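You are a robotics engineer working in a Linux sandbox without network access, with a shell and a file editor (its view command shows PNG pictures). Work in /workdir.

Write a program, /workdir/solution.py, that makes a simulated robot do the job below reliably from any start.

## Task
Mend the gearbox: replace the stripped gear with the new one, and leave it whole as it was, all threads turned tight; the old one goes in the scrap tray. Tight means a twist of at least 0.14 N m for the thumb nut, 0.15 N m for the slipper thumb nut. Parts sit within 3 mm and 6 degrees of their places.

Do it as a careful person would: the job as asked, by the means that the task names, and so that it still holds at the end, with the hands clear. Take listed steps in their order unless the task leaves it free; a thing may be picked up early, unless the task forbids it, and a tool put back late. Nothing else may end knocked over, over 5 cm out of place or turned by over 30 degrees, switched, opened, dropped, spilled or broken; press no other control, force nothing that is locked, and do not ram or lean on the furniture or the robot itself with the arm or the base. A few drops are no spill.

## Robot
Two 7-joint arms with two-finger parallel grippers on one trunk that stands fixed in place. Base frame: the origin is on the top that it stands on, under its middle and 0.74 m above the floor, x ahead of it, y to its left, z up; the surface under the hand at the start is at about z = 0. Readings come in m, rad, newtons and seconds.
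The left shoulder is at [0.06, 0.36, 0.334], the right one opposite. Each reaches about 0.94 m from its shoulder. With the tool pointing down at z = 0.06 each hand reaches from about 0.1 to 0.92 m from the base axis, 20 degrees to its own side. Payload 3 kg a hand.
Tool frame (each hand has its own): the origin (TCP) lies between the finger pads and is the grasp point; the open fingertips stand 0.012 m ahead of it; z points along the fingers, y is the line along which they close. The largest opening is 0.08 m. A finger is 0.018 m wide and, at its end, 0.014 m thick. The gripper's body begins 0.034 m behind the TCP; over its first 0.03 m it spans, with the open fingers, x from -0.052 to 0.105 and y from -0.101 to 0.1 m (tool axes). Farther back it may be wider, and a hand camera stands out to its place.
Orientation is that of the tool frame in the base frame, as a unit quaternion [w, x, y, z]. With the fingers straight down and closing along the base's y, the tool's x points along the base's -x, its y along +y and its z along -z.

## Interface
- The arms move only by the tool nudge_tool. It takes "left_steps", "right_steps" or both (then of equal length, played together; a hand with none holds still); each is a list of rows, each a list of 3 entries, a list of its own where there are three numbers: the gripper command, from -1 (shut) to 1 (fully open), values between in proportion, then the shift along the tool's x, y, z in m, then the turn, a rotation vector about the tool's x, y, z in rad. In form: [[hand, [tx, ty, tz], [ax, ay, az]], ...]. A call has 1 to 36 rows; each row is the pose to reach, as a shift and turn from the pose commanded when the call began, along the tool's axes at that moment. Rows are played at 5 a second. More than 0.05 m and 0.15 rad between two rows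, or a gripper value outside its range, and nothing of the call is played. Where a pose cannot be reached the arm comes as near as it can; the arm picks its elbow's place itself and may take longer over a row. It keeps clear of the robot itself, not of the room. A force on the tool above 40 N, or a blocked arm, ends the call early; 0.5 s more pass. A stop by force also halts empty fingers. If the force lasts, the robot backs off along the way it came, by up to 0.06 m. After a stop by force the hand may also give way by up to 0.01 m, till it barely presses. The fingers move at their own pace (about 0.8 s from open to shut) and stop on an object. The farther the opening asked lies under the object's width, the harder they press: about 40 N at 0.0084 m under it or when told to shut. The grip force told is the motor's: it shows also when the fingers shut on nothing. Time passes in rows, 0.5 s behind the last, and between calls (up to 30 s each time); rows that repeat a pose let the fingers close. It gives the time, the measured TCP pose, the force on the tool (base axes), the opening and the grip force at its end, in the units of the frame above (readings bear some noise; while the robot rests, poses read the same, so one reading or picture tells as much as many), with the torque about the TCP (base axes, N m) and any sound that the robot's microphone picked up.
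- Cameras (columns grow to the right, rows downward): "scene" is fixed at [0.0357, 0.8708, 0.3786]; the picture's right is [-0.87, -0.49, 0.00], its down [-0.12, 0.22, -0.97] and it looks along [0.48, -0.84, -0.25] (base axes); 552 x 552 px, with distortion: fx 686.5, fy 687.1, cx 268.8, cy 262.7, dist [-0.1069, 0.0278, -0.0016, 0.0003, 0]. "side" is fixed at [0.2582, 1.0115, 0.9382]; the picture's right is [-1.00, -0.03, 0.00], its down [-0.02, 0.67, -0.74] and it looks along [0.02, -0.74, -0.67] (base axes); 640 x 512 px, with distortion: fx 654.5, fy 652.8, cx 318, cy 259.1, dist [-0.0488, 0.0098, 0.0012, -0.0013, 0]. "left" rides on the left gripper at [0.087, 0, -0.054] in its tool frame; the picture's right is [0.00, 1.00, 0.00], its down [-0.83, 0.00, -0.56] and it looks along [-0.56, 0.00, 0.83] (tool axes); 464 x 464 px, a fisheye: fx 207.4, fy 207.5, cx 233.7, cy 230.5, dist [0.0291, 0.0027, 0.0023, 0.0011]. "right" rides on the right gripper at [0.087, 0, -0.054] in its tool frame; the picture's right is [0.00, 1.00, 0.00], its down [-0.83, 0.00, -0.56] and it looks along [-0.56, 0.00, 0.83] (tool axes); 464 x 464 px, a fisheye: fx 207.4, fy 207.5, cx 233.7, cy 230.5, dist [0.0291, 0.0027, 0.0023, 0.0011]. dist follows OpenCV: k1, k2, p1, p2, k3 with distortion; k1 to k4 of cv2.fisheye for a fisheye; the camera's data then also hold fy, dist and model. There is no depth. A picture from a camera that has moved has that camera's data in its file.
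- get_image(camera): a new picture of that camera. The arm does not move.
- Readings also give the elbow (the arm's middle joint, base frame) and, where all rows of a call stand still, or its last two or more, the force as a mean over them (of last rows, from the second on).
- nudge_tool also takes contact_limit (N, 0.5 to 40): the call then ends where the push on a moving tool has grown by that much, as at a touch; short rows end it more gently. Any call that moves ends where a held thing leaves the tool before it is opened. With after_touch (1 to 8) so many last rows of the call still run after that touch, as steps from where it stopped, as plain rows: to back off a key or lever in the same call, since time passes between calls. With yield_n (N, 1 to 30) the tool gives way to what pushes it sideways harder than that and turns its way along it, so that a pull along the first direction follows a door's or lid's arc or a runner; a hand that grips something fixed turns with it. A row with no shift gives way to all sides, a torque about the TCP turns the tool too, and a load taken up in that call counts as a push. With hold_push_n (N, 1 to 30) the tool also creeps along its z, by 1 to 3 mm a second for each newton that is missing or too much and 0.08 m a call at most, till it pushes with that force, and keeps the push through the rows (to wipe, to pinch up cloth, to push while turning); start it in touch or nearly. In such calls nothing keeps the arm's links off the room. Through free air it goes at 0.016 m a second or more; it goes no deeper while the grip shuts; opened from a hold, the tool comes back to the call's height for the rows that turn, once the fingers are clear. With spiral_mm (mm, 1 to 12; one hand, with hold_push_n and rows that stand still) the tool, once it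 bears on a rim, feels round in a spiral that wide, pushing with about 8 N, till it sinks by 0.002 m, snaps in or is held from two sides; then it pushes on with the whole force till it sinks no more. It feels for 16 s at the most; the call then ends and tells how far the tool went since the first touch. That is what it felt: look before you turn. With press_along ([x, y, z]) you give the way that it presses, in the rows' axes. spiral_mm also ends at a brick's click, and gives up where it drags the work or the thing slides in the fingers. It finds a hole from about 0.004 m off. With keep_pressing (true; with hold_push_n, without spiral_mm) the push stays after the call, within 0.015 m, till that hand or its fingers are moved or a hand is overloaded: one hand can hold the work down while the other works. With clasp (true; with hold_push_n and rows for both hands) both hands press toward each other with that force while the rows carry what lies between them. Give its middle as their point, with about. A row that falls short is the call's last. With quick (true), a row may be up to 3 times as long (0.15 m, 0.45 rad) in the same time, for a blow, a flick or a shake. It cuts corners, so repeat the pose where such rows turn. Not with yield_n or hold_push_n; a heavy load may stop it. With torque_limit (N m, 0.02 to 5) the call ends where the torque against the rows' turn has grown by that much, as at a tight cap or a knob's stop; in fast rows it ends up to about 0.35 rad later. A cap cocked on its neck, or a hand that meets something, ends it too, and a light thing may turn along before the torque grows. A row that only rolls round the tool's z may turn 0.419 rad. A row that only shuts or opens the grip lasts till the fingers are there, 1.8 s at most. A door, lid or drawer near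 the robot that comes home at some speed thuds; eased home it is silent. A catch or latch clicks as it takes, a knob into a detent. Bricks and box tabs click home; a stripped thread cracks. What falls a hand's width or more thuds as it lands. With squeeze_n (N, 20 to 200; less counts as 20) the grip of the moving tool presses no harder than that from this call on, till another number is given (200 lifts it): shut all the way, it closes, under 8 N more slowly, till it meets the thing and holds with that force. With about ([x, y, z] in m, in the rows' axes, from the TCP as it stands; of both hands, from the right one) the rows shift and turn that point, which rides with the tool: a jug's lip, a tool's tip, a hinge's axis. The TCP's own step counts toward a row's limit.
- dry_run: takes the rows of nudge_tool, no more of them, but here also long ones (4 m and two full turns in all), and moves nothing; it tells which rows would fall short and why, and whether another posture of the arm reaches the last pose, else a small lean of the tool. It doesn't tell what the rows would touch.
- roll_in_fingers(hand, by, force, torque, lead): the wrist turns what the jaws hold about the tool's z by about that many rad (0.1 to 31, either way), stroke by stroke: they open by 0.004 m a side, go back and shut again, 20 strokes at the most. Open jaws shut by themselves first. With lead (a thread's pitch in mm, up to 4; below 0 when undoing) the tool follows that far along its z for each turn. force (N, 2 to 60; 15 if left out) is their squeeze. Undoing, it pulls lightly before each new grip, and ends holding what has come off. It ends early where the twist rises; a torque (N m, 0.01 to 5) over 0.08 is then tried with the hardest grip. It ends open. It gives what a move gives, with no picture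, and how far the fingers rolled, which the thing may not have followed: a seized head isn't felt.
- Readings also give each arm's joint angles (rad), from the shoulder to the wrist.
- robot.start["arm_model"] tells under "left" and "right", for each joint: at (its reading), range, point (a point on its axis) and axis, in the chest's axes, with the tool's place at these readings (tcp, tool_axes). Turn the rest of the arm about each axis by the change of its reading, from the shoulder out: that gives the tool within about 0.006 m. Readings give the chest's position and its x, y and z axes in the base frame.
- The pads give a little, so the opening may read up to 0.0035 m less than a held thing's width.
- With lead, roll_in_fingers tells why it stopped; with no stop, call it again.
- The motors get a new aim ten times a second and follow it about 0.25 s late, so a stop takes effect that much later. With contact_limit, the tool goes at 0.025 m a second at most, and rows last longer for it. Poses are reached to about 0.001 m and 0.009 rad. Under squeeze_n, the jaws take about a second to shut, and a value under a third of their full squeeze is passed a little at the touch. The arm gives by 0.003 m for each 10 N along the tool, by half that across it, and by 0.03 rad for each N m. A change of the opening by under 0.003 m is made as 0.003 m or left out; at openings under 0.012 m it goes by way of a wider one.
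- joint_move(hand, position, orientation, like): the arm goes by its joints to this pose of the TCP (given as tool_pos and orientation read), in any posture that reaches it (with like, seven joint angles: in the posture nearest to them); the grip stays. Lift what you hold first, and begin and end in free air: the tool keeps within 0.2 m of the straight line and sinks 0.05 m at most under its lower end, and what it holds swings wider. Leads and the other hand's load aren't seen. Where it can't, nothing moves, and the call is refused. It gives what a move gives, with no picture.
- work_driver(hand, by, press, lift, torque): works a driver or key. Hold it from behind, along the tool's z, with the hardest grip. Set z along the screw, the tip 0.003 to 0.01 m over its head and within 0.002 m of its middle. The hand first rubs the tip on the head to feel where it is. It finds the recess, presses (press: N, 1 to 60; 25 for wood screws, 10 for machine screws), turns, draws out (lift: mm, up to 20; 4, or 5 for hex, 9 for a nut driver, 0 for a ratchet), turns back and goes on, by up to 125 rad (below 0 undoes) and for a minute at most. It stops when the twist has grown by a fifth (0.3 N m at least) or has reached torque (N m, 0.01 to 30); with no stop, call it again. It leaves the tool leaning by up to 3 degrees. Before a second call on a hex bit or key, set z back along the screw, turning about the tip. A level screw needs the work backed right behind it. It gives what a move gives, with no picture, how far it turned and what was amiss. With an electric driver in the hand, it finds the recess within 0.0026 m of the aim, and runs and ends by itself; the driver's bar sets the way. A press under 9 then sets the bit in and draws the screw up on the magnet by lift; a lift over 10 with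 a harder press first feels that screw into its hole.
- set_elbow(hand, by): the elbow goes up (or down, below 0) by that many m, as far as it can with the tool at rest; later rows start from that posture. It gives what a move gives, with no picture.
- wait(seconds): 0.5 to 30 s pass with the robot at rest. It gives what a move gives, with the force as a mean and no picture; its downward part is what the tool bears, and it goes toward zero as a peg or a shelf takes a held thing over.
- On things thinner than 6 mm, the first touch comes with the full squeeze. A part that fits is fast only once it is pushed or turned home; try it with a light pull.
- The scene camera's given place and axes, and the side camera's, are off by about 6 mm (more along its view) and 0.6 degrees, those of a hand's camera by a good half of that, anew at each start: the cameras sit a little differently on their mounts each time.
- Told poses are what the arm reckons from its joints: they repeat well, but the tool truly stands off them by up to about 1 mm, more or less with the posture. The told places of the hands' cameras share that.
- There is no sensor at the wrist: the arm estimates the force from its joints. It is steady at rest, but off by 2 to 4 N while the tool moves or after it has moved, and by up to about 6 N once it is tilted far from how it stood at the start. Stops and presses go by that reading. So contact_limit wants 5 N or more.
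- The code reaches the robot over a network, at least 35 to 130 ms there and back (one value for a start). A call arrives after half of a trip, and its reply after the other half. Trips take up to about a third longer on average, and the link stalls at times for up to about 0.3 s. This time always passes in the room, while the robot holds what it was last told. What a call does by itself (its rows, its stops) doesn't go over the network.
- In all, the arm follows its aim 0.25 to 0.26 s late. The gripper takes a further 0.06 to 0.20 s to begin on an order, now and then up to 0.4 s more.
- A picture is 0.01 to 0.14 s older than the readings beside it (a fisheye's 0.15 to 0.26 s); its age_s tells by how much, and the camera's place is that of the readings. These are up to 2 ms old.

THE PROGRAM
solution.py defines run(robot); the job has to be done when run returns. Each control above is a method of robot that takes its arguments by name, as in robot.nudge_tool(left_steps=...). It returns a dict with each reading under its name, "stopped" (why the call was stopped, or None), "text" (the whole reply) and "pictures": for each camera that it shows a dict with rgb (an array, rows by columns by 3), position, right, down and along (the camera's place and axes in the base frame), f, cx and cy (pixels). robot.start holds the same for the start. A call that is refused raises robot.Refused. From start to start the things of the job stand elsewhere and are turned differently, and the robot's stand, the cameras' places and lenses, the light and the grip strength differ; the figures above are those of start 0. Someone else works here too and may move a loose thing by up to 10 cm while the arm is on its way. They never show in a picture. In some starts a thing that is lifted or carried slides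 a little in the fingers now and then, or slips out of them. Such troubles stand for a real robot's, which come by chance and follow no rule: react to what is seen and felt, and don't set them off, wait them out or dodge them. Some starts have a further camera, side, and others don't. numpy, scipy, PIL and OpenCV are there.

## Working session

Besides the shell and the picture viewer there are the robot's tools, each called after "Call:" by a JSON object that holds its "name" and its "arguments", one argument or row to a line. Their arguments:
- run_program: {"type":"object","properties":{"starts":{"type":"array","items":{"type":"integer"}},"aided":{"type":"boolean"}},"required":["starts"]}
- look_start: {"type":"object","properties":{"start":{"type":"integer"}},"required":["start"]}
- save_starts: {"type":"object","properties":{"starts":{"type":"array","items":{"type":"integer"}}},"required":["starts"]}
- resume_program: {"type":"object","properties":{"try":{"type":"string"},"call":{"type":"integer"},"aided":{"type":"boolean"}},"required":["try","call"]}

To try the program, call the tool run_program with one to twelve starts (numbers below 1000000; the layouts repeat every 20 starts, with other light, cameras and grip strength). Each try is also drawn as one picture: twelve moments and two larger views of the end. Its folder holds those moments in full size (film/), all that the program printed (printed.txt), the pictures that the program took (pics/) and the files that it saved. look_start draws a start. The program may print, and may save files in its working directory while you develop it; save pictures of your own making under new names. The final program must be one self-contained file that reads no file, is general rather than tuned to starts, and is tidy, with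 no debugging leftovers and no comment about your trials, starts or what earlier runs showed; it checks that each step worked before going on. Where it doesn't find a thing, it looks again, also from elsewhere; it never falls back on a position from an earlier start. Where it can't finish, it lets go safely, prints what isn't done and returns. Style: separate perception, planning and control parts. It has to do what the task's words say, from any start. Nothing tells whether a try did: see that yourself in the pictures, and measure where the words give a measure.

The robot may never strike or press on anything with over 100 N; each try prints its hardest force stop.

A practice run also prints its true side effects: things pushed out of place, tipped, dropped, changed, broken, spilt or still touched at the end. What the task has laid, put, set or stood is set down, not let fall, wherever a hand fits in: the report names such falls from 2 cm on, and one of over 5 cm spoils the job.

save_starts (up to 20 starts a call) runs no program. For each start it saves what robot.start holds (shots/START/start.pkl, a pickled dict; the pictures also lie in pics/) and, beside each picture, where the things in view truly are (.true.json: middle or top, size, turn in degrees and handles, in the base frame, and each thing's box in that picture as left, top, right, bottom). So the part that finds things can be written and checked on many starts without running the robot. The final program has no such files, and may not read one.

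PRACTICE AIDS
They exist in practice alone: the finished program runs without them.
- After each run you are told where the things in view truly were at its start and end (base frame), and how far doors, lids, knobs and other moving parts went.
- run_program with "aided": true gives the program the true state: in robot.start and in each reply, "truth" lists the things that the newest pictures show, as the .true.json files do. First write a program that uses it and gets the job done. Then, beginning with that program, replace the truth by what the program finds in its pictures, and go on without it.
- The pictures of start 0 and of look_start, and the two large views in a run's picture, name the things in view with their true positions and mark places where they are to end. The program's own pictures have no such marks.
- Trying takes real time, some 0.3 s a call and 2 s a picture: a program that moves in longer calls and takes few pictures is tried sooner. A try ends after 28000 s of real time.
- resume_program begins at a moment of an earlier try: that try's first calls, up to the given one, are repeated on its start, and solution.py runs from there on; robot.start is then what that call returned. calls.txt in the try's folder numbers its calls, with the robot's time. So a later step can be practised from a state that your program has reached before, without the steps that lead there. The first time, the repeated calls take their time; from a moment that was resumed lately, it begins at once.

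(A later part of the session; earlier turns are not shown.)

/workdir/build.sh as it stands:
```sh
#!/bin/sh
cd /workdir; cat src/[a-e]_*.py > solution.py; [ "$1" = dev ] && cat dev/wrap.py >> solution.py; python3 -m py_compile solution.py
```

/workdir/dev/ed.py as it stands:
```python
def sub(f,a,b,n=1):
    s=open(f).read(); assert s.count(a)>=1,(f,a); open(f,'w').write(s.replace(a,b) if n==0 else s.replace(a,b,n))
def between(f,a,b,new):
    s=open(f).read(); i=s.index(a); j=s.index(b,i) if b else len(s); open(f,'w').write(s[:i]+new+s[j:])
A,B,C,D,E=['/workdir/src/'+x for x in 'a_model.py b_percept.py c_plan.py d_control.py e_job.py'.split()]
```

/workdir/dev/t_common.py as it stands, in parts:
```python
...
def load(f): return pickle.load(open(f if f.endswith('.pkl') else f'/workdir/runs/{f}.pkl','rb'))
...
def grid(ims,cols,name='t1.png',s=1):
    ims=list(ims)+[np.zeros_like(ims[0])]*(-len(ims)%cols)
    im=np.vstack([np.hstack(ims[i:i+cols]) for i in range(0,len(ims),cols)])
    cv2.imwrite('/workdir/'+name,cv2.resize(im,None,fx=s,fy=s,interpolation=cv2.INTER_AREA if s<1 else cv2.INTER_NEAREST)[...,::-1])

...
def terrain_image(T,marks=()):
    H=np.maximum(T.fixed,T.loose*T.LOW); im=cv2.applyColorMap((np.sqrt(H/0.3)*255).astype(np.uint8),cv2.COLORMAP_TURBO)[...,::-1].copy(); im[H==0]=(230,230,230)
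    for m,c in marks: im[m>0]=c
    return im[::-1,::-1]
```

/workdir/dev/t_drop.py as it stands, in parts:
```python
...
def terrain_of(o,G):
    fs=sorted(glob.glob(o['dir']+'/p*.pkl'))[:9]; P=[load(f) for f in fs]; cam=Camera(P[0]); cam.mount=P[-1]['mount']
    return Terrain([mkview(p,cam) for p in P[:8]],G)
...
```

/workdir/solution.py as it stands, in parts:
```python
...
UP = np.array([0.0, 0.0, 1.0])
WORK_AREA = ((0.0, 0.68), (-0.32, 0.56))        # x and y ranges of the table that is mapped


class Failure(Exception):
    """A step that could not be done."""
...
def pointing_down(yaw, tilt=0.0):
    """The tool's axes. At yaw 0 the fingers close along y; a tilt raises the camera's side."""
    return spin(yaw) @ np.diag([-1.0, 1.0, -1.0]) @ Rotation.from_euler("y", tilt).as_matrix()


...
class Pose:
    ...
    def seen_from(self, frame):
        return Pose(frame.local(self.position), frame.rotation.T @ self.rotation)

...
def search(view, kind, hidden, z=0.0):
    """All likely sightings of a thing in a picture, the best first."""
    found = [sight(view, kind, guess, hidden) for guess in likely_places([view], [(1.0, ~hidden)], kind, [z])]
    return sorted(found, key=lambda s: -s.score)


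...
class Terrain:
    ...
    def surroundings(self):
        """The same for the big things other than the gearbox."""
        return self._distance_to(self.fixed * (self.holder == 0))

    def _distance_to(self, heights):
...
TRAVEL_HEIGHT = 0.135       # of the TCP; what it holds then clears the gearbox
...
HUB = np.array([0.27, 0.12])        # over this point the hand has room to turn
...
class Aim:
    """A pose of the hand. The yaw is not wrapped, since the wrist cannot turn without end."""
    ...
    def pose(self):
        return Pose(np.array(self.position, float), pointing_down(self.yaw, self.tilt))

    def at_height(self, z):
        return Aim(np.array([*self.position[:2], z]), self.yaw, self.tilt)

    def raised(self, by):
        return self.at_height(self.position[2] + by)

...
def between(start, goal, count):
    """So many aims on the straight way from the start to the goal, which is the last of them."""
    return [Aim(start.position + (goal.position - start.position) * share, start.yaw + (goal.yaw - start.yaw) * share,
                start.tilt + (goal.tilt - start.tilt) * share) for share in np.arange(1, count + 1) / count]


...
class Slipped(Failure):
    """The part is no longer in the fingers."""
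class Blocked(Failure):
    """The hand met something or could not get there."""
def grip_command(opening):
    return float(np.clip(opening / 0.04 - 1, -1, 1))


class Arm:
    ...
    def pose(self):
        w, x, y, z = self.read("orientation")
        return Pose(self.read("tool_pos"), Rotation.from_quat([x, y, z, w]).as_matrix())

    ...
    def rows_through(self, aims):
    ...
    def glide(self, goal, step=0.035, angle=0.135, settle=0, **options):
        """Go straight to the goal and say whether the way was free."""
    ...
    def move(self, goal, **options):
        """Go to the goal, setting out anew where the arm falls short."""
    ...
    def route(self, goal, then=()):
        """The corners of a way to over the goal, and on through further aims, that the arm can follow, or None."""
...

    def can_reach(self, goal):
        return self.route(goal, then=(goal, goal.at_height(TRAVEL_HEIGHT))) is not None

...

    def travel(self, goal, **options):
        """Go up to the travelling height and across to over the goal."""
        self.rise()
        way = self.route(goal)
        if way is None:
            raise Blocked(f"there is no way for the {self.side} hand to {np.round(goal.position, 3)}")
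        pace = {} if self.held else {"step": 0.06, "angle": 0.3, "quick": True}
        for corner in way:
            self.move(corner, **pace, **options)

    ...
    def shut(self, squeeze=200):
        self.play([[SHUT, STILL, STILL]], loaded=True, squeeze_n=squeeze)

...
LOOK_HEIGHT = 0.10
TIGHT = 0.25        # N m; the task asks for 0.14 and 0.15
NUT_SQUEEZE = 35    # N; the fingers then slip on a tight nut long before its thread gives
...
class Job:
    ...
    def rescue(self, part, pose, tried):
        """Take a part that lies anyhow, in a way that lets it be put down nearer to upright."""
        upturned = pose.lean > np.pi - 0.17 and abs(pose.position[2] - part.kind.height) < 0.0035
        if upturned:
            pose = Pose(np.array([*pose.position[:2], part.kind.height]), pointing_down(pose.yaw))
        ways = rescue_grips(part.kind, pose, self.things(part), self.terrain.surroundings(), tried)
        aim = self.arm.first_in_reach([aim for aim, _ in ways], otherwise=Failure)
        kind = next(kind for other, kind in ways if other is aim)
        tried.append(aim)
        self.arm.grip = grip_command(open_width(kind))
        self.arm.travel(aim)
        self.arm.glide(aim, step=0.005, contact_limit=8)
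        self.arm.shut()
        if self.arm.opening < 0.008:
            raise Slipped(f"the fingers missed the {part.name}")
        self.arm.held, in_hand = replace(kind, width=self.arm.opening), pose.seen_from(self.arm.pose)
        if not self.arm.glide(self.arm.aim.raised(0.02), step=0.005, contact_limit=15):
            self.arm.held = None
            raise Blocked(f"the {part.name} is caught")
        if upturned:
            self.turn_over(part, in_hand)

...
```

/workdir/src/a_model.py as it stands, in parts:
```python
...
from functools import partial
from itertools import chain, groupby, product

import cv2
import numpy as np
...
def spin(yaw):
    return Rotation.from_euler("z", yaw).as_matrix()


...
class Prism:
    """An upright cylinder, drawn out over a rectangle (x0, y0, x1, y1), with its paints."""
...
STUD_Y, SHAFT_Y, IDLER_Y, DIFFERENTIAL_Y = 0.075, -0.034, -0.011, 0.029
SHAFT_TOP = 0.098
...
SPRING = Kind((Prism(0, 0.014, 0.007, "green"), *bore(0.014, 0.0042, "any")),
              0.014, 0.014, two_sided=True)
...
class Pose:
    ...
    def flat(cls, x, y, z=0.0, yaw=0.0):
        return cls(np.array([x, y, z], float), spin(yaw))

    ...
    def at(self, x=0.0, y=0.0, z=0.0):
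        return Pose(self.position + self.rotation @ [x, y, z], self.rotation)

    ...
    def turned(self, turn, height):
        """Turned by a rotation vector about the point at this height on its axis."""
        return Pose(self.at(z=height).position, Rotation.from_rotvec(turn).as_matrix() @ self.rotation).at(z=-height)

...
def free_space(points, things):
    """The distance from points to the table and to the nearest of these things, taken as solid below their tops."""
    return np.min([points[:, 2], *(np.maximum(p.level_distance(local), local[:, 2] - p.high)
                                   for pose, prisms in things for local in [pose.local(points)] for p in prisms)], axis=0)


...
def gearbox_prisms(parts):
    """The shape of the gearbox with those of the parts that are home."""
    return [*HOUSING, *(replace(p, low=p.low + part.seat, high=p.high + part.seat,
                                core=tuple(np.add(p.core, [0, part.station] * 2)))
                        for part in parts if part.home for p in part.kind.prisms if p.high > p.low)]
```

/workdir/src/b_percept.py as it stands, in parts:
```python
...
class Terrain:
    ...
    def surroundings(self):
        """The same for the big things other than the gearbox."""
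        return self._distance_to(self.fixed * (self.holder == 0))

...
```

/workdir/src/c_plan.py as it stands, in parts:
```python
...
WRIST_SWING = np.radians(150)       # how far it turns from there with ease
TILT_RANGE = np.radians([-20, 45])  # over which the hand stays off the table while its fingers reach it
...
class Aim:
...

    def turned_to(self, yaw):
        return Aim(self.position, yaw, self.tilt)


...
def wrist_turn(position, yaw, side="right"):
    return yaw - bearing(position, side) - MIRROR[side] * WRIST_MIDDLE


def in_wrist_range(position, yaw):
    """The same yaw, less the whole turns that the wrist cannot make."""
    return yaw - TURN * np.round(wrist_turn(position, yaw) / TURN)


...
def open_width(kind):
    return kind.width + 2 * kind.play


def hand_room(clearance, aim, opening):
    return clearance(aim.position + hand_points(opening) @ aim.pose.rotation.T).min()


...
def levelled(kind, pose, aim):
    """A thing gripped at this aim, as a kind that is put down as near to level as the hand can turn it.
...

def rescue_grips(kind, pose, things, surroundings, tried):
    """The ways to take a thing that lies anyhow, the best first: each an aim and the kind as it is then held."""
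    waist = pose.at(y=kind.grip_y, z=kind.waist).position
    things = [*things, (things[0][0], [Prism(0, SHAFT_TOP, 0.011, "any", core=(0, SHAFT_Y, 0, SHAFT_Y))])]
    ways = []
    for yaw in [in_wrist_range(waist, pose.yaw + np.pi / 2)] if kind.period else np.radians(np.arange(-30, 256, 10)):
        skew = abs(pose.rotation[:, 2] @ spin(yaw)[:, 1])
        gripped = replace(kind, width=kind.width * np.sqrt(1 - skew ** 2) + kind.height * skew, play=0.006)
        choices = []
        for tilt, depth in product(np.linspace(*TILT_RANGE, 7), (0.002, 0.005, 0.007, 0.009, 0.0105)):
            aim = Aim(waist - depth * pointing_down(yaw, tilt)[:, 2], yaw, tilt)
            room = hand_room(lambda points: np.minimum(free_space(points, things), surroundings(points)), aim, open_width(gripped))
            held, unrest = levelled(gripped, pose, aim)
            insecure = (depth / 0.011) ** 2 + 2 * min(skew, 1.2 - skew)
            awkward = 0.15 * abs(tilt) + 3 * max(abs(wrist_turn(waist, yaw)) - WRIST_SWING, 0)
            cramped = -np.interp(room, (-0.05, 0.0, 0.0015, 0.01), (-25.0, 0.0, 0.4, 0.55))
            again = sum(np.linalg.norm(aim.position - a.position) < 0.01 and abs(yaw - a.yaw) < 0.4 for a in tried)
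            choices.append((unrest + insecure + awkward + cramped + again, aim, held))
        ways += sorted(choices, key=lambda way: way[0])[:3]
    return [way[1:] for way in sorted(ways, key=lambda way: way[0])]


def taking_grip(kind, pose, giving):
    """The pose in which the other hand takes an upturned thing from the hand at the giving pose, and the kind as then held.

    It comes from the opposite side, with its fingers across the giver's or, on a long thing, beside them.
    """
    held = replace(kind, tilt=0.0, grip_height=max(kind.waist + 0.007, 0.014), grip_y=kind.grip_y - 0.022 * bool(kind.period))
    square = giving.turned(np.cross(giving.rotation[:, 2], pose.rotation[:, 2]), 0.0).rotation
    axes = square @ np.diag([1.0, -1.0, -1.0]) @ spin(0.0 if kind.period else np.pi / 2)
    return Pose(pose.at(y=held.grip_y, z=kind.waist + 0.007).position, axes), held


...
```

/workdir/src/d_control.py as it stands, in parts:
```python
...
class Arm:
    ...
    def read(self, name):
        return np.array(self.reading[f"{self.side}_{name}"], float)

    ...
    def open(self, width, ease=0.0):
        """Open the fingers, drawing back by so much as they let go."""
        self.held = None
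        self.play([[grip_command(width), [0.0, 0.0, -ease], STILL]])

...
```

View /workdir/runs/025_start109/film.png

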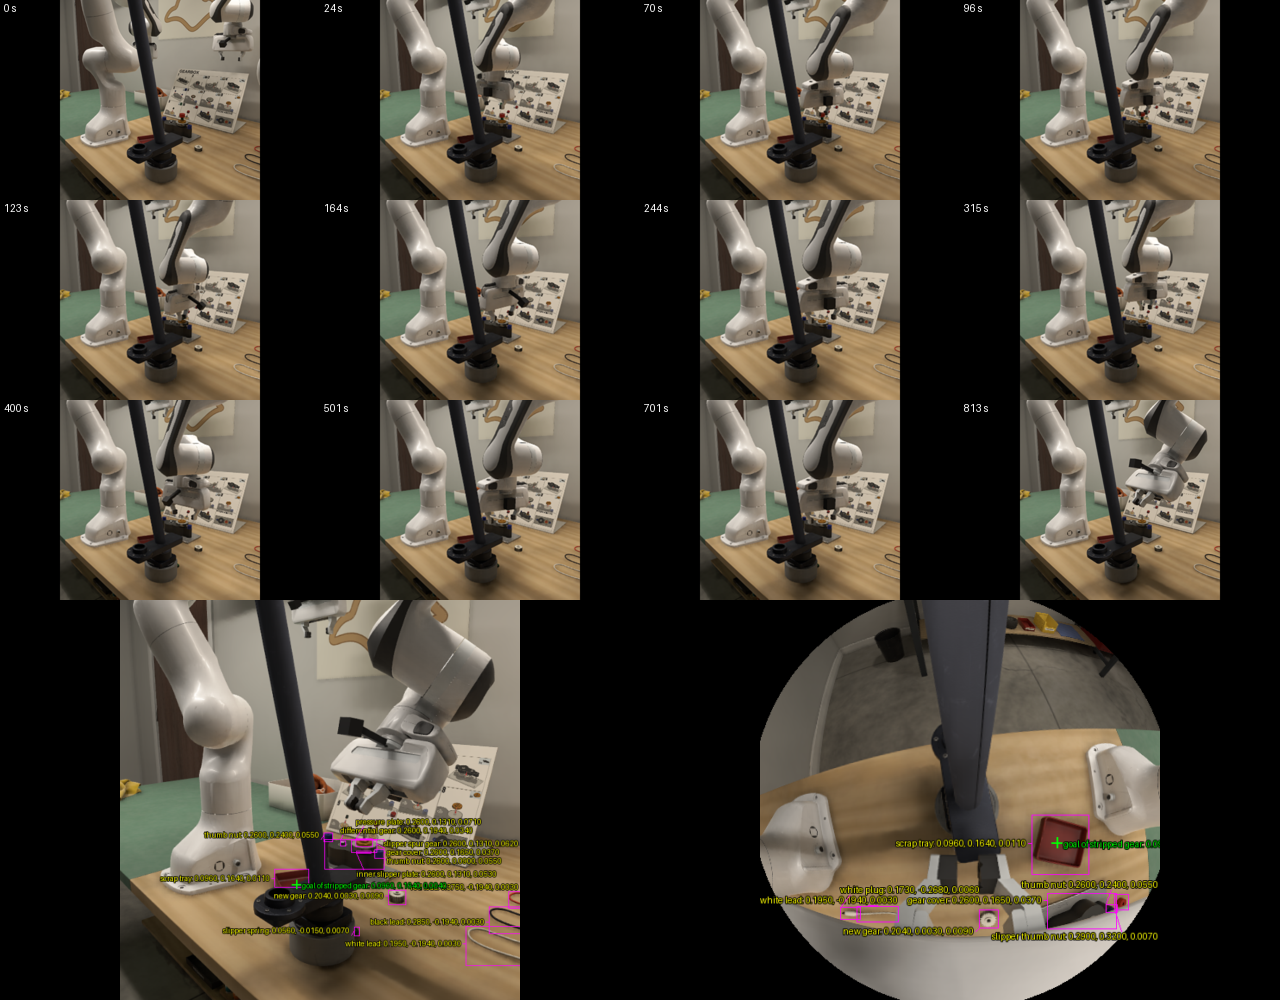

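```bash
cd /workdir && awk '/> take_off slipper spring/,/> recover/' runs/025_start109/log.txt | cut -c1-200 | head -30; echo ...; awk '/> rescue/{n++} n==1' runs/025_start109/log.txt | grep -v dry | cut -c1-200 | head -14; awk '/> rescue/{n++} n==1' runs/025_start109/log.txt | grep dry | cut -c1-200 | sed 's/^ *[0-9]* //' | sort | uniq -c | sort -rn | head -5; echo; grep -n -B12 -A25 "!  pick_up thumb nut by the diff" runs/025_start115/log.txt | cut -c1-200
```

```text
> take_off slipper spring t117 real206
  61 t119.8 r 9 (259.2,131.3,135.4) y90 F [0.9, -0.8, 3.4] Tz 0.24 op 29.7 g 0.1 q  
  62 t120.6 r 1 (260.7,131.9,111.0) y90 F [1.0, -3.0, 2.1] Tz 0.17 op 29.7 g 0.0   
  63 t122.2 r 5 (260.8,130.9,90.5) y90 F [0.2, -1.5, 1.8] Tz 0.25 op 29.7 g 0.0 c  
  64 t123.5 r 1 (260.9,130.9,90.8) y90 F [-0.1, -1.7, 2.0] Tz 0.23 op 12.9 g 42.4 s  
  65 t125.7 r 8 (260.7,130.9,121.5) y90 F [-1.1, -2.3, 0.9] Tz 0.08 op 12.9 g 41.5 c  
  66 t126.5 r 1 (260.1,131.0,134.3) y90 F [0.0, -1.3, 1.5] Tz 0.39 op 12.9 g 42.8   
> set_aside slipper spring t126 real222
  69 t129.5 r 10 (170.5,69.5,135.1) y30 F [-0.1, 0.0, 1.0] Tz 0.12 op 0.0 g 32.8  STOP row 9 : the held thing left the tool {'heard': 'thud'}
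!  set_aside slipper spring Slipped the fingers do not hold the part
> recover slipper spring t130 real227
...
> rescue slipper spring t166 real302
  161 t195.9 r 3 (64.0,-14.8,135.4) y0 F [1.5, -2.0, 1.3] Tz -0.11 op 27.3 g 0.1 q  
  162 t200.0 r 20 (64.1,-15.3,56.1) y0 F [1.8, -2.4, 3.8] Tz -0.01 op 27.3 g 0.1 c  
  163 t200.8 r 8 (64.1,-15.3,56.2) y0 F [1.9, -2.5, 3.7] Tz -0.02 op 27.3 g 0.0 c  
  164 t201.8 r 1 (64.1,-15.3,56.1) y0 F [2.0, -2.5, 3.8] Tz -0.02 op 0.0 g 30.9 s  
!  rescue slipper spring Slipped the fingers missed the slipper spring
  165 t203.2 r 1 (64.3,-16.0,56.0) y0 F [1.6, -2.9, 2.8] Tz -0.01 op 11.9 g 0.1   
  166 t204.4 r 3 (64.4,-15.2,135.0) y-0 F [2.9, -1.6, 2.8] Tz 0.05 op 11.9 g 0.0   
  169 t207.0 r 7 (270.2,119.5,134.8) y0 F [1.6, -2.0, 1.5] Tz -0.13 op 80.1 g 0.0 q  
  170 t208.7 r 5 (270.0,119.9,135.6) y-0 F [-0.4, 0.6, 1.6] Tz 0.13 op 80.1 g 0.1 q  
  171 t210.1 r 4 (190.3,67.3,134.7) y0 F [2.0, -0.9, -0.4] Tz 0.18 op 80.1 g 0.0 q  
  172 pic 
  175 t213.2 r 7 (189.7,68.1,134.7) y85 F [-0.8, -0.7, 1.9] Tz 0.15 op 80.1 g 0.0 q  
  176 pic 
      2 dry right hand would fall short: row 4, 5, 6 (row 4: the arm would meet the robot's body; short by 0.008 m and 0.0 rad; no c
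      2 dry right hand would fall short: row 3, 4 (row 3: the arm would meet the robot's body; short by 0.122 m and 0.0 rad; no clea
      1 dry right hand would fall short: row 7, 8 (row 7: the arm would meet the robot's body; short by 0.05 m and 0.0 rad; another 
      1 dry right hand would fall short: row 7, 8 (row 7: the arm would meet the robot's body; short by 0.048 m and 0.0 rad; another
      1 dry right hand would fall short: row 7, 8 (row 7: the arm would meet the robot's body; short by 0.044 m and 0.0 rad; another

347-    home L0.93 A1.00 S1.00
348-    sight (309.7,140.2,48.0) y0.2 L0.96 A1.00 T0.00 S1.00 ERR thumb nut (-0.3,0.2,0.0) tilt 0 yaw -122.0
349-= shows_home thumb nut by the slipper True
350-> pick_up thumb nut by the differential t628 real992
351-  322 t631.0 r 5 (200.1,59.7,134.3) y-150 F [0.8, -0.9, -0.8] Tz -0.07 op 36.0 g 0.0 q  
352-  323 t632.1 r 3 (199.8,60.6,100.2) y-150 F [0.8, -0.4, -1.1] Tz 0.04 op 36.0 g 0.0   
353-  324 pic 
354-    sight (200.5,59.4,0.0) y120.0 L0.78 A1.00 T0.91 S1.00 ERR thumb nut (0.5,-0.6,0.0) tilt 0 yaw -37.0
355-= spot thumb nut by the differential True
356-  325 t633.9 r 2 (200.4,59.6,35.3) y-150 F [0.2, -0.1, 0.1] Tz 0.02 op 36.0 g 0.0   
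357-  326 t635.4 r 5 (200.2,59.6,15.3) y-150 F [0.3, 0.6, -0.4] Tz 0.11 op 36.0 g 0.1 c  
358-  327 t636.6 r 1 (200.2,59.6,15.3) y-150 F [-0.1, 0.1, -0.2] Tz 0.11 op 0.0 g 39.3 s  
359:!  pick_up thumb nut by the differential Slipped the fingers do not hold the part
360-> recover thumb nut by the differential t637 real1003
361-  328 t637.8 r 1 (200.3,59.3,16.0) y-150 F [0.4, 0.2, -0.3] Tz 0.11 op 12.0 g 0.3   
362-  329 t639.2 r 4 (200.0,58.8,134.3) y-150 F [-0.4, -0.9, -1.7] Tz 0.1 op 12.0 g 0.2   
363-  332 t641.2 r 5 (200.1,59.5,134.8) y-110 F [0.6, -0.5, 0.2] Tz -0.05 op 79.8 g 0.1 q  
364-  333 pic 
365-  336 t643.9 r 7 (200.6,59.7,134.9) y170 F [0.1, -0.3, 0.9] Tz -0.1 op 79.8 g 0.0 q  
366-  337 pic 
367-  340 t646.6 r 7 (200.1,59.6,135.2) y85 F [0.6, -0.4, 0.5] Tz -0.17 op 79.8 g 0.0 q  
368-  341 pic 
369-  344 t649.2 r 7 (200.6,59.0,135.1) y-0 F [1.0, 0.3, 0.4] Tz 0.11 op 79.8 g 0.1 q  
370-  345 pic 
371-LOC thumb nut by the differential at (200.5,59.4) calls 329 345 -> ('(165.3,-28.5,7.2)', 1) truth {((0.31, 0.14, 0.055), 0), ((0.165, -0.028, 0.007), 0)} cpu14
372-  348 t663.2 r 4 (166.2,-28.4,135.1) y-0 F [0.8, -0.3, -0.9] Tz -0.08 op 79.8 g 0.1 q  
373-  349 pic 
374-  352 t665.8 r 7 (165.3,-28.6,134.9) y85 F [0.2, -0.8, -0.1] Tz -0.22 op 79.8 g 0.0 q  
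375-  353 pic 
376-  356 t668.4 r 7 (165.2,-28.1,135.0) y170 F [0.1, -0.8, -0.5] Tz -0.03 op 79.8 g 0.0 q  
377-  357 pic 
378-  360 t670.9 r 7 (165.2,-28.5,134.9) y-110 F [0.8, -0.3, -0.6] Tz -0.08 op 79.8 g 0.0 q  
379-  361 pic 
380-LOC thumb nut by the differential at (165.2,-28.4) calls 345 361 -> ('(165.1,-28.1,7.4)', 2) truth {((0.31, 0.14, 0.055), 0), ((0.165, -0.028, 0.007), 0)} cpu13
381-> pick_up thumb nut by the differential t671 real1071
382-  364 t683.5 r 1 (165.2,-28.5,134.9) y-105 F [1.4, 0.0, -1.0] Tz -0.05 op 35.7 g 0.1 q  
383-  365 t684.6 r 3 (164.2,-28.4,100.0) y-105 F [0.4, 1.1, -0.3] Tz 0.02 op 35.7 g 0.0   
384-  366 pic 
```

```bash
cd /workdir && sed -n '/> rescue/,$p' runs/025_start109/log.txt | sed -n '50,62p' | cut -c1-260; grep -n "^ *10[0-3]\b" runs/025_start109/calls.txt | cut -c1-200; python3 - <<'EOF'
exec(open('/workdir/dev/t_common.py').read())
ims=[]
for n in sorted(int(f[-8:-4]) for f in glob.glob('runs/025_start109/p*.pkl')):
    if 86<n<=102:
        p=load(f'025_start109/p{n:04d}'); ims.append(p['rgb']); print(n,p['tool_pos'])
grid(ims,2)
EOF
```

```text
  151 dry right hand would fall short: row 4, 5 (row 4: the arm would meet the robot's body; short by 0.091 m and 0.0 rad; another
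  152 dry right hand would fall short: row 2, 3 (row 2: the arm would meet the robot's body; short by 0.091 m and 0.0 rad; another
  153 dry right hand would fall short: row 7, 8 (row 7: the arm would meet the robot's body; short by 0.05 m and 0.0 rad; another 
  154 dry right hand would fall short: row 5, 6 (row 5: the arm would meet the robot's body; short by 0.05 m and 0.0 rad; another 
  155 dry right hand would fall short: row 4, 5 (row 4: the arm would meet the robot's body; short by 0.088 m and 0.0 rad; another
  156 dry right hand would fall short: row 2, 3 (row 2: the arm would meet the robot's body; short by 0.088 m and 0.0 rad; another
  157 dry right hand would fall short: row 5, 6 (row 5: the arm would meet the robot's body; short by 0.1 m and 0.0 rad; another p
  158 dry right hand would fall short: row 2, 3, 4 (row 2: the arm would meet the robot's body; short by 0.049 m and 0.663 rad; an
  161 t195.9 r 3 (64.0,-14.8,135.4) y0 F [1.5, -2.0, 1.3] Tz -0.11 op 27.3 g 0.1 q  
  162 t200.0 r 20 (64.1,-15.3,56.1) y0 F [1.8, -2.4, 3.8] Tz -0.01 op 27.3 g 0.1 c  
  163 t200.8 r 8 (64.1,-15.3,56.2) y0 F [1.9, -2.5, 3.7] Tz -0.02 op 27.3 g 0.0 c  
  164 t201.8 r 1 (64.1,-15.3,56.1) y0 F [2.0, -2.5, 3.8] Tz -0.02 op 0.0 g 30.9 s  
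!  rescue slipper spring Slipped the fingers missed the slipper spring
100:100 163.7 s dry_run
101:101 165.8 s nudge_tool
102:102 165.9 s get_image
103:103 184.1 s dry_run
90 [0.1344, 0.0369, 0.1353]
94 [0.133, 0.0367, 0.135]
98 [0.1764, 0.0622, 0.1349]
102 [0.1759, 0.0627, 0.135]
```

View /workdir/t1.png

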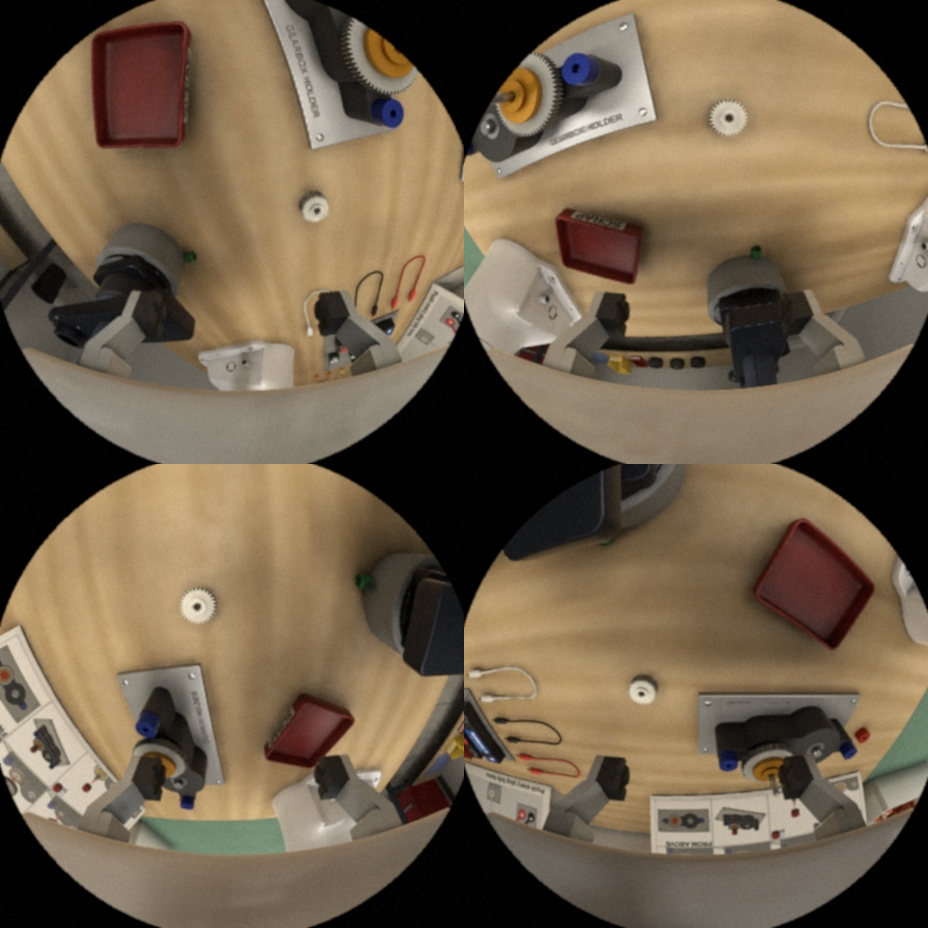

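```bash
cd /workdir && cat > dev/p5.py <<'EOF'

def run(robot):
    job=Job(robot); arm=job.arm; arm.grip=grip_command(0.027)
    w=np.array([0.056,-0.015,0.007]); ok=[]
    import re
    for tilt in (20,34,45,52):
        line=''
        for yaw in (-45,-30,-15,0,15,30,45):
            y,t=np.radians([yaw,tilt]); a=Aim(w-0.010*pointing_down(y,t)[:,2],y,t)
            back=Aim(a.position-0.12*pointing_down(y,t)[:,2],y,t)
            aims=arm.line(back.at_height(0.135),1.0,1.0)+[back]+between(back,a,12)
            tx=robot.dry_run(right_steps=arm.rows_through(aims))['text']
            m=re.search(r'row ([\d, ]+) \(.*?short by ([\d.]+) m',tx)
            line+=' | %d:%s'%(yaw,'OK' if not m else 'last%d %s'%(len(aims)-int(m[1].split(',')[0]),m[2]))
            if not m: ok.append((yaw,tilt,a,back))
        print(tilt,line)
    for yaw,tilt,a,back in ok[:4]+ok[-2:]:
        try:
            arm.move(back.at_height(0.135)); arm.move(back); arm.glide(a.raised(0.002),step=0.005,contact_limit=8)
            print(yaw,tilt,'short',np.round(1e3*(arm.pose.position-a.position)),arm.reading['stopped'],arm.reading['text'][:200].replace('\n',' ')); arm.move(back)
        except Failure as e: print(yaw,tilt,e)
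EOF
./build.sh && cat dev/p5.py >> solution.py
```

```text
(no output)
```

Call:
{"name": "resume_program", "arguments": {
  "try": "025_start109",
  "call": 102,
  "aided": true
}}

```text
start 109: the program ran to its end; ended at 230 s after 58 calls; force stops 0; side effects: none; picture: runs/026_start109/film.png
truly, at the start (base frame, m): differential gear middle [0.26, 0.194, 0.034], turned -90.0 degrees; new gear middle [0.204, 0.003, 0.009], turned 83.0 degrees; gear cover middle [0.26, 0.165, 0.037], turned -90.0 degrees; slipper spur gear middle [0.26, 0.131, 0.062], turned -90.0 degrees; pressure plate middle [0.26, 0.131, 0.071], turned -90.0 degrees; slipper spring middle [0.26, 0.131, 0.083], turned -90.0 degrees; thumb nut middle [0.26, 0.24, 0.055], turned -90.0 degrees; thumb nut middle [0.26, 0.09, 0.055], turned -90.0 degrees; slipper thumb nut middle [0.26, 0.131, 0.097], turned -90.0 degrees; scrap tray top [0.096, 0.164, 0.004], turned 64.0 degrees; gearbox leaflet middle [0.516, 0.19, 0.133], turned -86.0 degrees; orange t-shirt middle [0.551, 0.59, 0.039], its own corners (two of the hem, then the upper outer ends) [[0.631, 0.586, 0.006], [0.556, 0.567, 0.005], [0.534, 0.689, 0.005], [0.612, 0.517, 0.007]], the middle of its top edge [0.461, 0.643, 0.005], 17% lying open; laundry tub middle [0.56, 0.6, 0.045], turned -90.0 degrees
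truly, at the end (base frame, m): differential gear middle [0.26, 0.194, 0.034], turned -90.0 degrees; new gear middle [0.204, 0.003, 0.009], turned 83.0 degrees; gear cover middle [0.26, 0.165, 0.037], turned -90.0 degrees; slipper spur gear middle [0.26, 0.131, 0.062], turned -90.0 degrees; pressure plate middle [0.26, 0.131, 0.071], turned -91.0 degrees; slipper spring middle [0.056, -0.015, 0.007], turned 85.0 degrees; thumb nut middle [0.26, 0.24, 0.055], turned -90.0 degrees; thumb nut middle [0.26, 0.09, 0.055], turned -90.0 degrees; slipper thumb nut middle [0.29, 0.32, 0.007], turned -12.0 degrees; scrap tray top [0.096, 0.164, 0.004], turned 64.0 degrees; scrap tray middle [0.096, 0.164, 0.011], turned 64.0 degrees; white lead middle [0.195, -0.194, 0.003]; black lead middle [0.285, -0.194, 0.003]; white plug middle [0.173, -0.268, 0.006], turned -137.0 degrees; white plug middle [0.217, -0.268, 0.006], turned -148.0 degrees; black plug middle [0.263, -0.27, 0.006], turned -179.0 degrees
20  | -45:last2 0.011 | -30:last5 0.011 | -15:last5 0.011 | 0:last6 0.004 | 15:last4 0.004 | 30:last5 0.004 | 45:last6 0.01
34  | -45:OK | -30:last0 0.01 | -15:last0 0.007 | 0:last0 0.01 | 15:OK | 30:last3 0.009 | 45:last4 0.011
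45  | -45:last13 0.007 | -30:OK | -15:OK | 0:OK | 15:OK | 30:last2 0.01 | 45:last4 0.008
52  | -45:last13 0.007 | -30:OK | -15:OK | 0:OK | 15:OK | 30:OK | 45:last3 0.011
-45 34 short [ 6. -7. 14.] None time: 179.5 left_tool_pos: [0.4799, 0.5001, 0.5802] left_orientation: [0.001, 0.0, 1.0, 0.002] left_contact_force: [-0.7, 2.3, 1.3] left_wrist_torque: [-0.25, -0.1, 0.09] left_opening: 0.0801 left_gra
15 34 short [13.  4. 20.] None time: 189.5 left_tool_pos: [0.4799, 0.5, 0.5801] left_orientation: [0.001, 0.0, 1.0, 0.002] left_contact_force: [-2.0, 2.5, 0.8] left_wrist_torque: [-0.26, -0.17, -0.06] left_opening: 0.0801 left_gras
-30 45 short [-0. -0.  1.] None time: 199.9 left_tool_pos: [0.4799, 0.5, 0.5801] left_orientation: [0.001, 0.0, 1.0, 0.002] left_contact_force: [-0.8, 2.4, 0.6] left_wrist_torque: [-0.15, -0.1, 0.09] left_opening: 0.0801 left_grasp_
-15 45 short [-1. -0.  2.] None time: 209.8 left_tool_pos: [0.4799, 0.5, 0.5801] left_orientation: [0.001, 0.0, 1.0, 0.002] left_contact_force: [-1.0, 1.5, 0.4] left_wrist_torque: [-0.24, 0.06, -0.1] left_opening: 0.0801 left_grasp_
15 52 short [ 0. -0.  2.] None time: 219.9 left_tool_pos: [0.4799, 0.5, 0.5801] left_orientation: [0.001, 0.0, 1.0, 0.002] left_contact_force: [-0.1, 1.3, 0.1] left_wrist_torque: [-0.09, 0.11, 0.03] left_opening: 0.0801 left_grasp_
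30 52 short [16. 11. 17.] None time: 228.9 left_tool_pos: [0.4799, 0.5, 0.5801] left_orientation: [0.001, 0.0, 1.0, 0.002] left_contact_force: [0.2, 1.0, 0.5] left_wrist_torque: [-0.12, 0.05, 0.07] left_opening: 0.0801 left_grasp_f
```

```bash
cd /workdir && cat > /tmp/e3.py <<'EOF'
exec(open('/workdir/dev/ed.py').read())
sub(C,'''    def turned_to(self, yaw):
        return Aim(self.position, yaw, self.tilt)
''','''    def drawn_back(self, by):
        return Aim(self.pose.at(z=-by).position, self.yaw, self.tilt)
''')
between(C,'def rescue_grips(','def taking_grip(','''def rescue_grips(kind, pose, things, surroundings, tried):
    """The ways to take a thing that lies anyhow, the best first: each an aim and the kind as it is then held."""
    waist = pose.at(y=kind.grip_y, z=kind.waist).position
    things = [*things, (things[0][0], [Prism(0, SHAFT_TOP, 0.011, "any", core=(0, SHAFT_Y, 0, SHAFT_Y))])]

    def clearance(points):
        return np.minimum(free_space(points, things), surroundings(points))

    def way(yaw, tilt, depth):
        skew = abs(pose.rotation[:, 2] @ spin(yaw)[:, 1])
        gripped = replace(kind, width=kind.width * np.sqrt(1 - skew ** 2) + kind.height * skew, play=0.006)
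        aim = Aim(waist, yaw, tilt).drawn_back(depth)
        held, unrest = levelled(gripped, pose, aim)
        insecure = (depth / 0.011) ** 2 + 2 * min(skew, 1.2 - skew)
        awkward = 0.15 * abs(tilt) + 3 * max(abs(wrist_turn(waist, yaw)) - WRIST_SWING, 0)
        cramped = -np.interp(hand_room(clearance, aim, open_width(gripped)), (-0.05, 0.0, 0.0015, 0.01), (-25.0, 0.0, 0.4, 0.55))
        again = sum(np.linalg.norm(aim.position - a.position) < 0.01 and abs(yaw - a.yaw) < 0.4 for a in tried)
        return unrest + insecure + awkward + cramped + again, aim, held

    yaws = [in_wrist_range(waist, pose.yaw + np.pi / 2)] if kind.period else np.radians(np.arange(-40, 256, 10))
    ways = [min((way(yaw, tilt, depth) for depth in (0.002, 0.005, 0.007, 0.009, 0.0105)), key=itemgetter(0))
            for yaw, tilt in product(yaws, np.linspace(*TILT_RANGE, 7))]
    return [(aim, held) for _, aim, held in sorted(ways, key=itemgetter(0))]


''')
sub(A,'from itertools import chain, groupby, product\n','from itertools import chain, groupby, product\nfrom operator import itemgetter\n')
EOF
python3 /tmp/e3.py; grep -n "turned_to" src/* dev/wrap.py dev/p4.py; cat > dev/t19.py <<'EOF'
exec(open('/workdir/dev/t_drop.py').read())
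G=Pose.flat(0.26,0.165); T=terrain_of(dict(dir='/workdir/runs/025_start109'),G); things=[(G,gearbox_prisms([]))]
k=SPRING; P=Pose.flat(0.056,-0.015).turned(np.pi/2*spin(np.radians(80))[:,0],k.waist)
S=T.surroundings()
for a,h in rescue_grips(k,P,things,S,[])[:14]: print(np.degrees([a.yaw,a.tilt,h.tilt]).round(),'room %.0f'%(1e3*hand_room(S,a,0.027)))
grid([terrain_image(T)],1,s=4)
EOF
python3 dev/t19.py
```

```text
[180. -20.  45.] room -22
[170. -20.  45.] room -24
[160. -20.  45.] room -25
[150. -20.  45.] room -27
[ 40.  23. -20.] room -22
[ 60.  45. -20.] room -24
[ 40.  45. -20.] room -25
[190. -20.  45.] room -27
[ 50.  45. -20.] room -25
[ 50.  34. -20.] room -24
[ 40.  34. -20.] room -25
[ 30.  13. -20.] room -25
[-10.  45. -20.] room -31
[ 60.  34. -20.] room -27
```

View /workdir/t1.png

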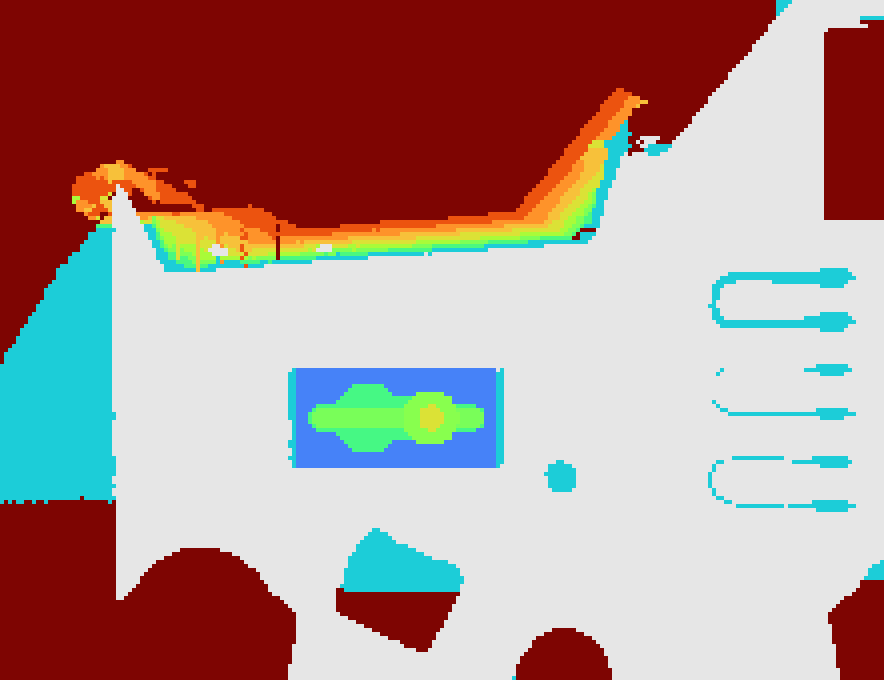

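```bash
cd /workdir && cat > /tmp/e4.py <<'EOF'
exec(open('/workdir/dev/ed.py').read())
between(D,'    def can_reach(self, goal):','    def travel(self, goal','''    def can_reach(self, goal, run_up=0.0):
        """Say whether the hand can get to the goal and away again, going this far along its fingers."""
        ready = goal.drawn_back(run_up)
        return self.route(ready, then=(ready, goal, ready, ready.at_height(TRAVEL_HEIGHT))) is not None

    def first_in_reach(self, aims):
        for aim in aims:
            if self.can_reach(aim):
                return aim
        raise Blocked(f"the place is out of the {self.side} hand's reach")

''')
between(E,'        aim = self.arm.first_in_reach([aim for aim, _ in ways]','        if upturned:\n            self.turn_over','''        aim, kind = next((way for way in ways if self.arm.can_reach(way[0], RUN_UP)), (None, None))
        if aim is None:
            raise Failure(f"the {part.name} lies out of reach")
        tried.append(aim)
        ready = aim.drawn_back(RUN_UP)
        self.arm.grip = grip_command(open_width(kind))
        self.arm.travel(ready)
        self.arm.move(ready, step=0.005, contact_limit=8)
        self.arm.glide(aim, step=0.005, contact_limit=8)
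        self.arm.shut()
        in_hand = pose.seen_from(self.arm.pose)
        self.arm.held = replace(kind, width=self.arm.opening) if self.arm.opening > 0.008 else None
        if not self.arm.glide(ready, step=0.005, contact_limit=15) or not self.arm.held:
            self.arm.held = None
            raise Slipped(f"the {part.name} did not come along")
''')
sub(E,'TIGHT = 0.25 ','RUN_UP = 0.07       # the way along its fingers by which the hand comes to a part that has got away\nTIGHT = 0.25 ')
sub(B,'''        """The same for the big things other than the gearbox."""
        return self._distance_to(self.fixed * (self.holder == 0))
''','''        """The same for the big things other than the gearbox and the robot, which keeps clear of itself."""
        return self._distance_to(self.fixed * (self.holder == 0) * (self.grid[..., 0] > ROBOT_FRONT))
''')
sub(A,"that is mapped\n","that is mapped\nROBOT_FRONT = 0.19                              # the x up to which the robot's own parts stand on it\n")
EOF
python3 /tmp/e4.py; python3 dev/t19.py | head -8
cat > dev/p5.py <<'EOF'

def run(robot):
    job=Job(robot); arm=job.arm; arm.grip=grip_command(0.027); out=[]
    P=[(0.103,0.287),(0.14,0.36),(0.06,0.25),(0.12,0.41),(0.0,0.2),(0.0,0.1),(0.03,0.05),(0.0,-0.12),(0.06,-0.25),(0.14,-0.33),(0.2,-0.25),(0.25,-0.3)]
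    for x,y in P:
        w=np.array([x,y,0.007]); ok=[]
        for tilt in (45,23,0):
            for yaw in range(-60,256,30):
                a=Aim(w,*np.radians([yaw,tilt])).drawn_back(0.010)
                if arm.can_reach(a,0.07): ok.append((yaw,tilt,a))
        res=[]
        for yaw,tilt,a in ok[:3]:
            r=a.drawn_back(0.07)
            try:
                arm.travel(r); arm.move(r); arm.glide(a.raised(0.02),step=0.01,contact_limit=8); res.append(round(1e3*np.linalg.norm(arm.pose.position-a.raised(0.02).position))); arm.glide(r); arm.travel(Aim(np.array([*HUB,0.135]),arm.aim.yaw))
            except Failure as e: res.append(str(e)[:30])
        print((x,y),[(a,b) for a,b,_ in ok],res)
EOF
./build.sh && cat dev/p5.py >> solution.py
```

```text
[-10. -20.  45.] room 346
[170. -20.  45.] room 266
[180. -20.  45.] room 264
[  0. -20.  45.] room 350
[160. -20.  45.] room 267
[-20. -20.  45.] room 338
[150. -20.  45.] room 277
[ 10. -20.  45.] room 347
```

Call:
{"name": "resume_program", "arguments": {
  "try": "025_start109",
  "call": 102,
  "aided": true
}}

```text
start 109: the program ran to its end; ended at 406 s after 863 calls; force stops 0; side effects: none; picture: runs/027_start109/film.png
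truly, at the start (base frame, m): differential gear middle [0.26, 0.194, 0.034], turned -90.0 degrees; new gear middle [0.204, 0.003, 0.009], turned 83.0 degrees; gear cover middle [0.26, 0.165, 0.037], turned -90.0 degrees; slipper spur gear middle [0.26, 0.131, 0.062], turned -90.0 degrees; pressure plate middle [0.26, 0.131, 0.071], turned -90.0 degrees; slipper spring middle [0.26, 0.131, 0.083], turned -90.0 degrees; thumb nut middle [0.26, 0.24, 0.055], turned -90.0 degrees; thumb nut middle [0.26, 0.09, 0.055], turned -90.0 degrees; slipper thumb nut middle [0.26, 0.131, 0.097], turned -90.0 degrees; scrap tray top [0.096, 0.164, 0.004], turned 64.0 degrees; gearbox leaflet middle [0.516, 0.19, 0.133], turned -86.0 degrees; orange t-shirt middle [0.551, 0.59, 0.039], its own corners (two of the hem, then the upper outer ends) [[0.631, 0.586, 0.006], [0.556, 0.567, 0.005], [0.534, 0.689, 0.005], [0.612, 0.517, 0.007]], the middle of its top edge [0.461, 0.643, 0.005], 17% lying open; laundry tub middle [0.56, 0.6, 0.045], turned -90.0 degrees
truly, at the end (base frame, m): differential gear middle [0.26, 0.194, 0.034], turned -90.0 degrees; new gear middle [0.204, 0.003, 0.009], turned 83.0 degrees; gear cover middle [0.26, 0.165, 0.037], turned -90.0 degrees; inner slipper plate middle [0.26, 0.131, 0.053], turned -90.0 degrees; slipper spur gear middle [0.26, 0.131, 0.062], turned -90.0 degrees; pressure plate middle [0.26, 0.131, 0.071], turned -91.0 degrees; slipper spring middle [0.056, -0.015, 0.007], turned 85.0 degrees; thumb nut middle [0.26, 0.24, 0.055], turned -90.0 degrees; thumb nut middle [0.26, 0.09, 0.055], turned -90.0 degrees; slipper thumb nut middle [0.29, 0.32, 0.007], turned -12.0 degrees; scrap tray top [0.096, 0.164, 0.004], turned 64.0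 degrees; scrap tray middle [0.096, 0.164, 0.011], turned 64.0 degrees; gearbox leaflet middle [0.516, 0.19, 0.133], turned -86.0 degrees; black lead middle [0.285, -0.194, 0.003]; white lead middle [0.195, -0.194, 0.003]; red lead middle [0.375, -0.194, 0.003]
(0.103, 0.287) [] []
(0.14, 0.36) [] []
(0.06, 0.25) [] []
(0.12, 0.41) [] []
(0.0, 0.2) [(-60, 45)] [1]
(0.0, 0.1) [(30, 45), (30, 23), (60, 23)] [1, 1, 1]
(0.03, 0.05) [(30, 45), (60, 45)] [14, 4]
(0.0, -0.12) [] []
(0.06, -0.25) [] []
(0.14, -0.33) [] []
(0.2, -0.25) [(-30, 45), (0, 45), (30, 45), (60, 45), (90, 45), (0, 23), (30, 23), (60, 23), (90, 23)] [1, 0, 1]
(0.25, -0.3) [(-60, 45), (-30, 45), (0, 45), (30, 45), (60, 45), (90, 45), (-30, 23), (0, 23), (30, 23), (60, 23)] [2, 23, 1]
```

```bash
cd /workdir && ./build.sh dev
```

```text
(no output)
```

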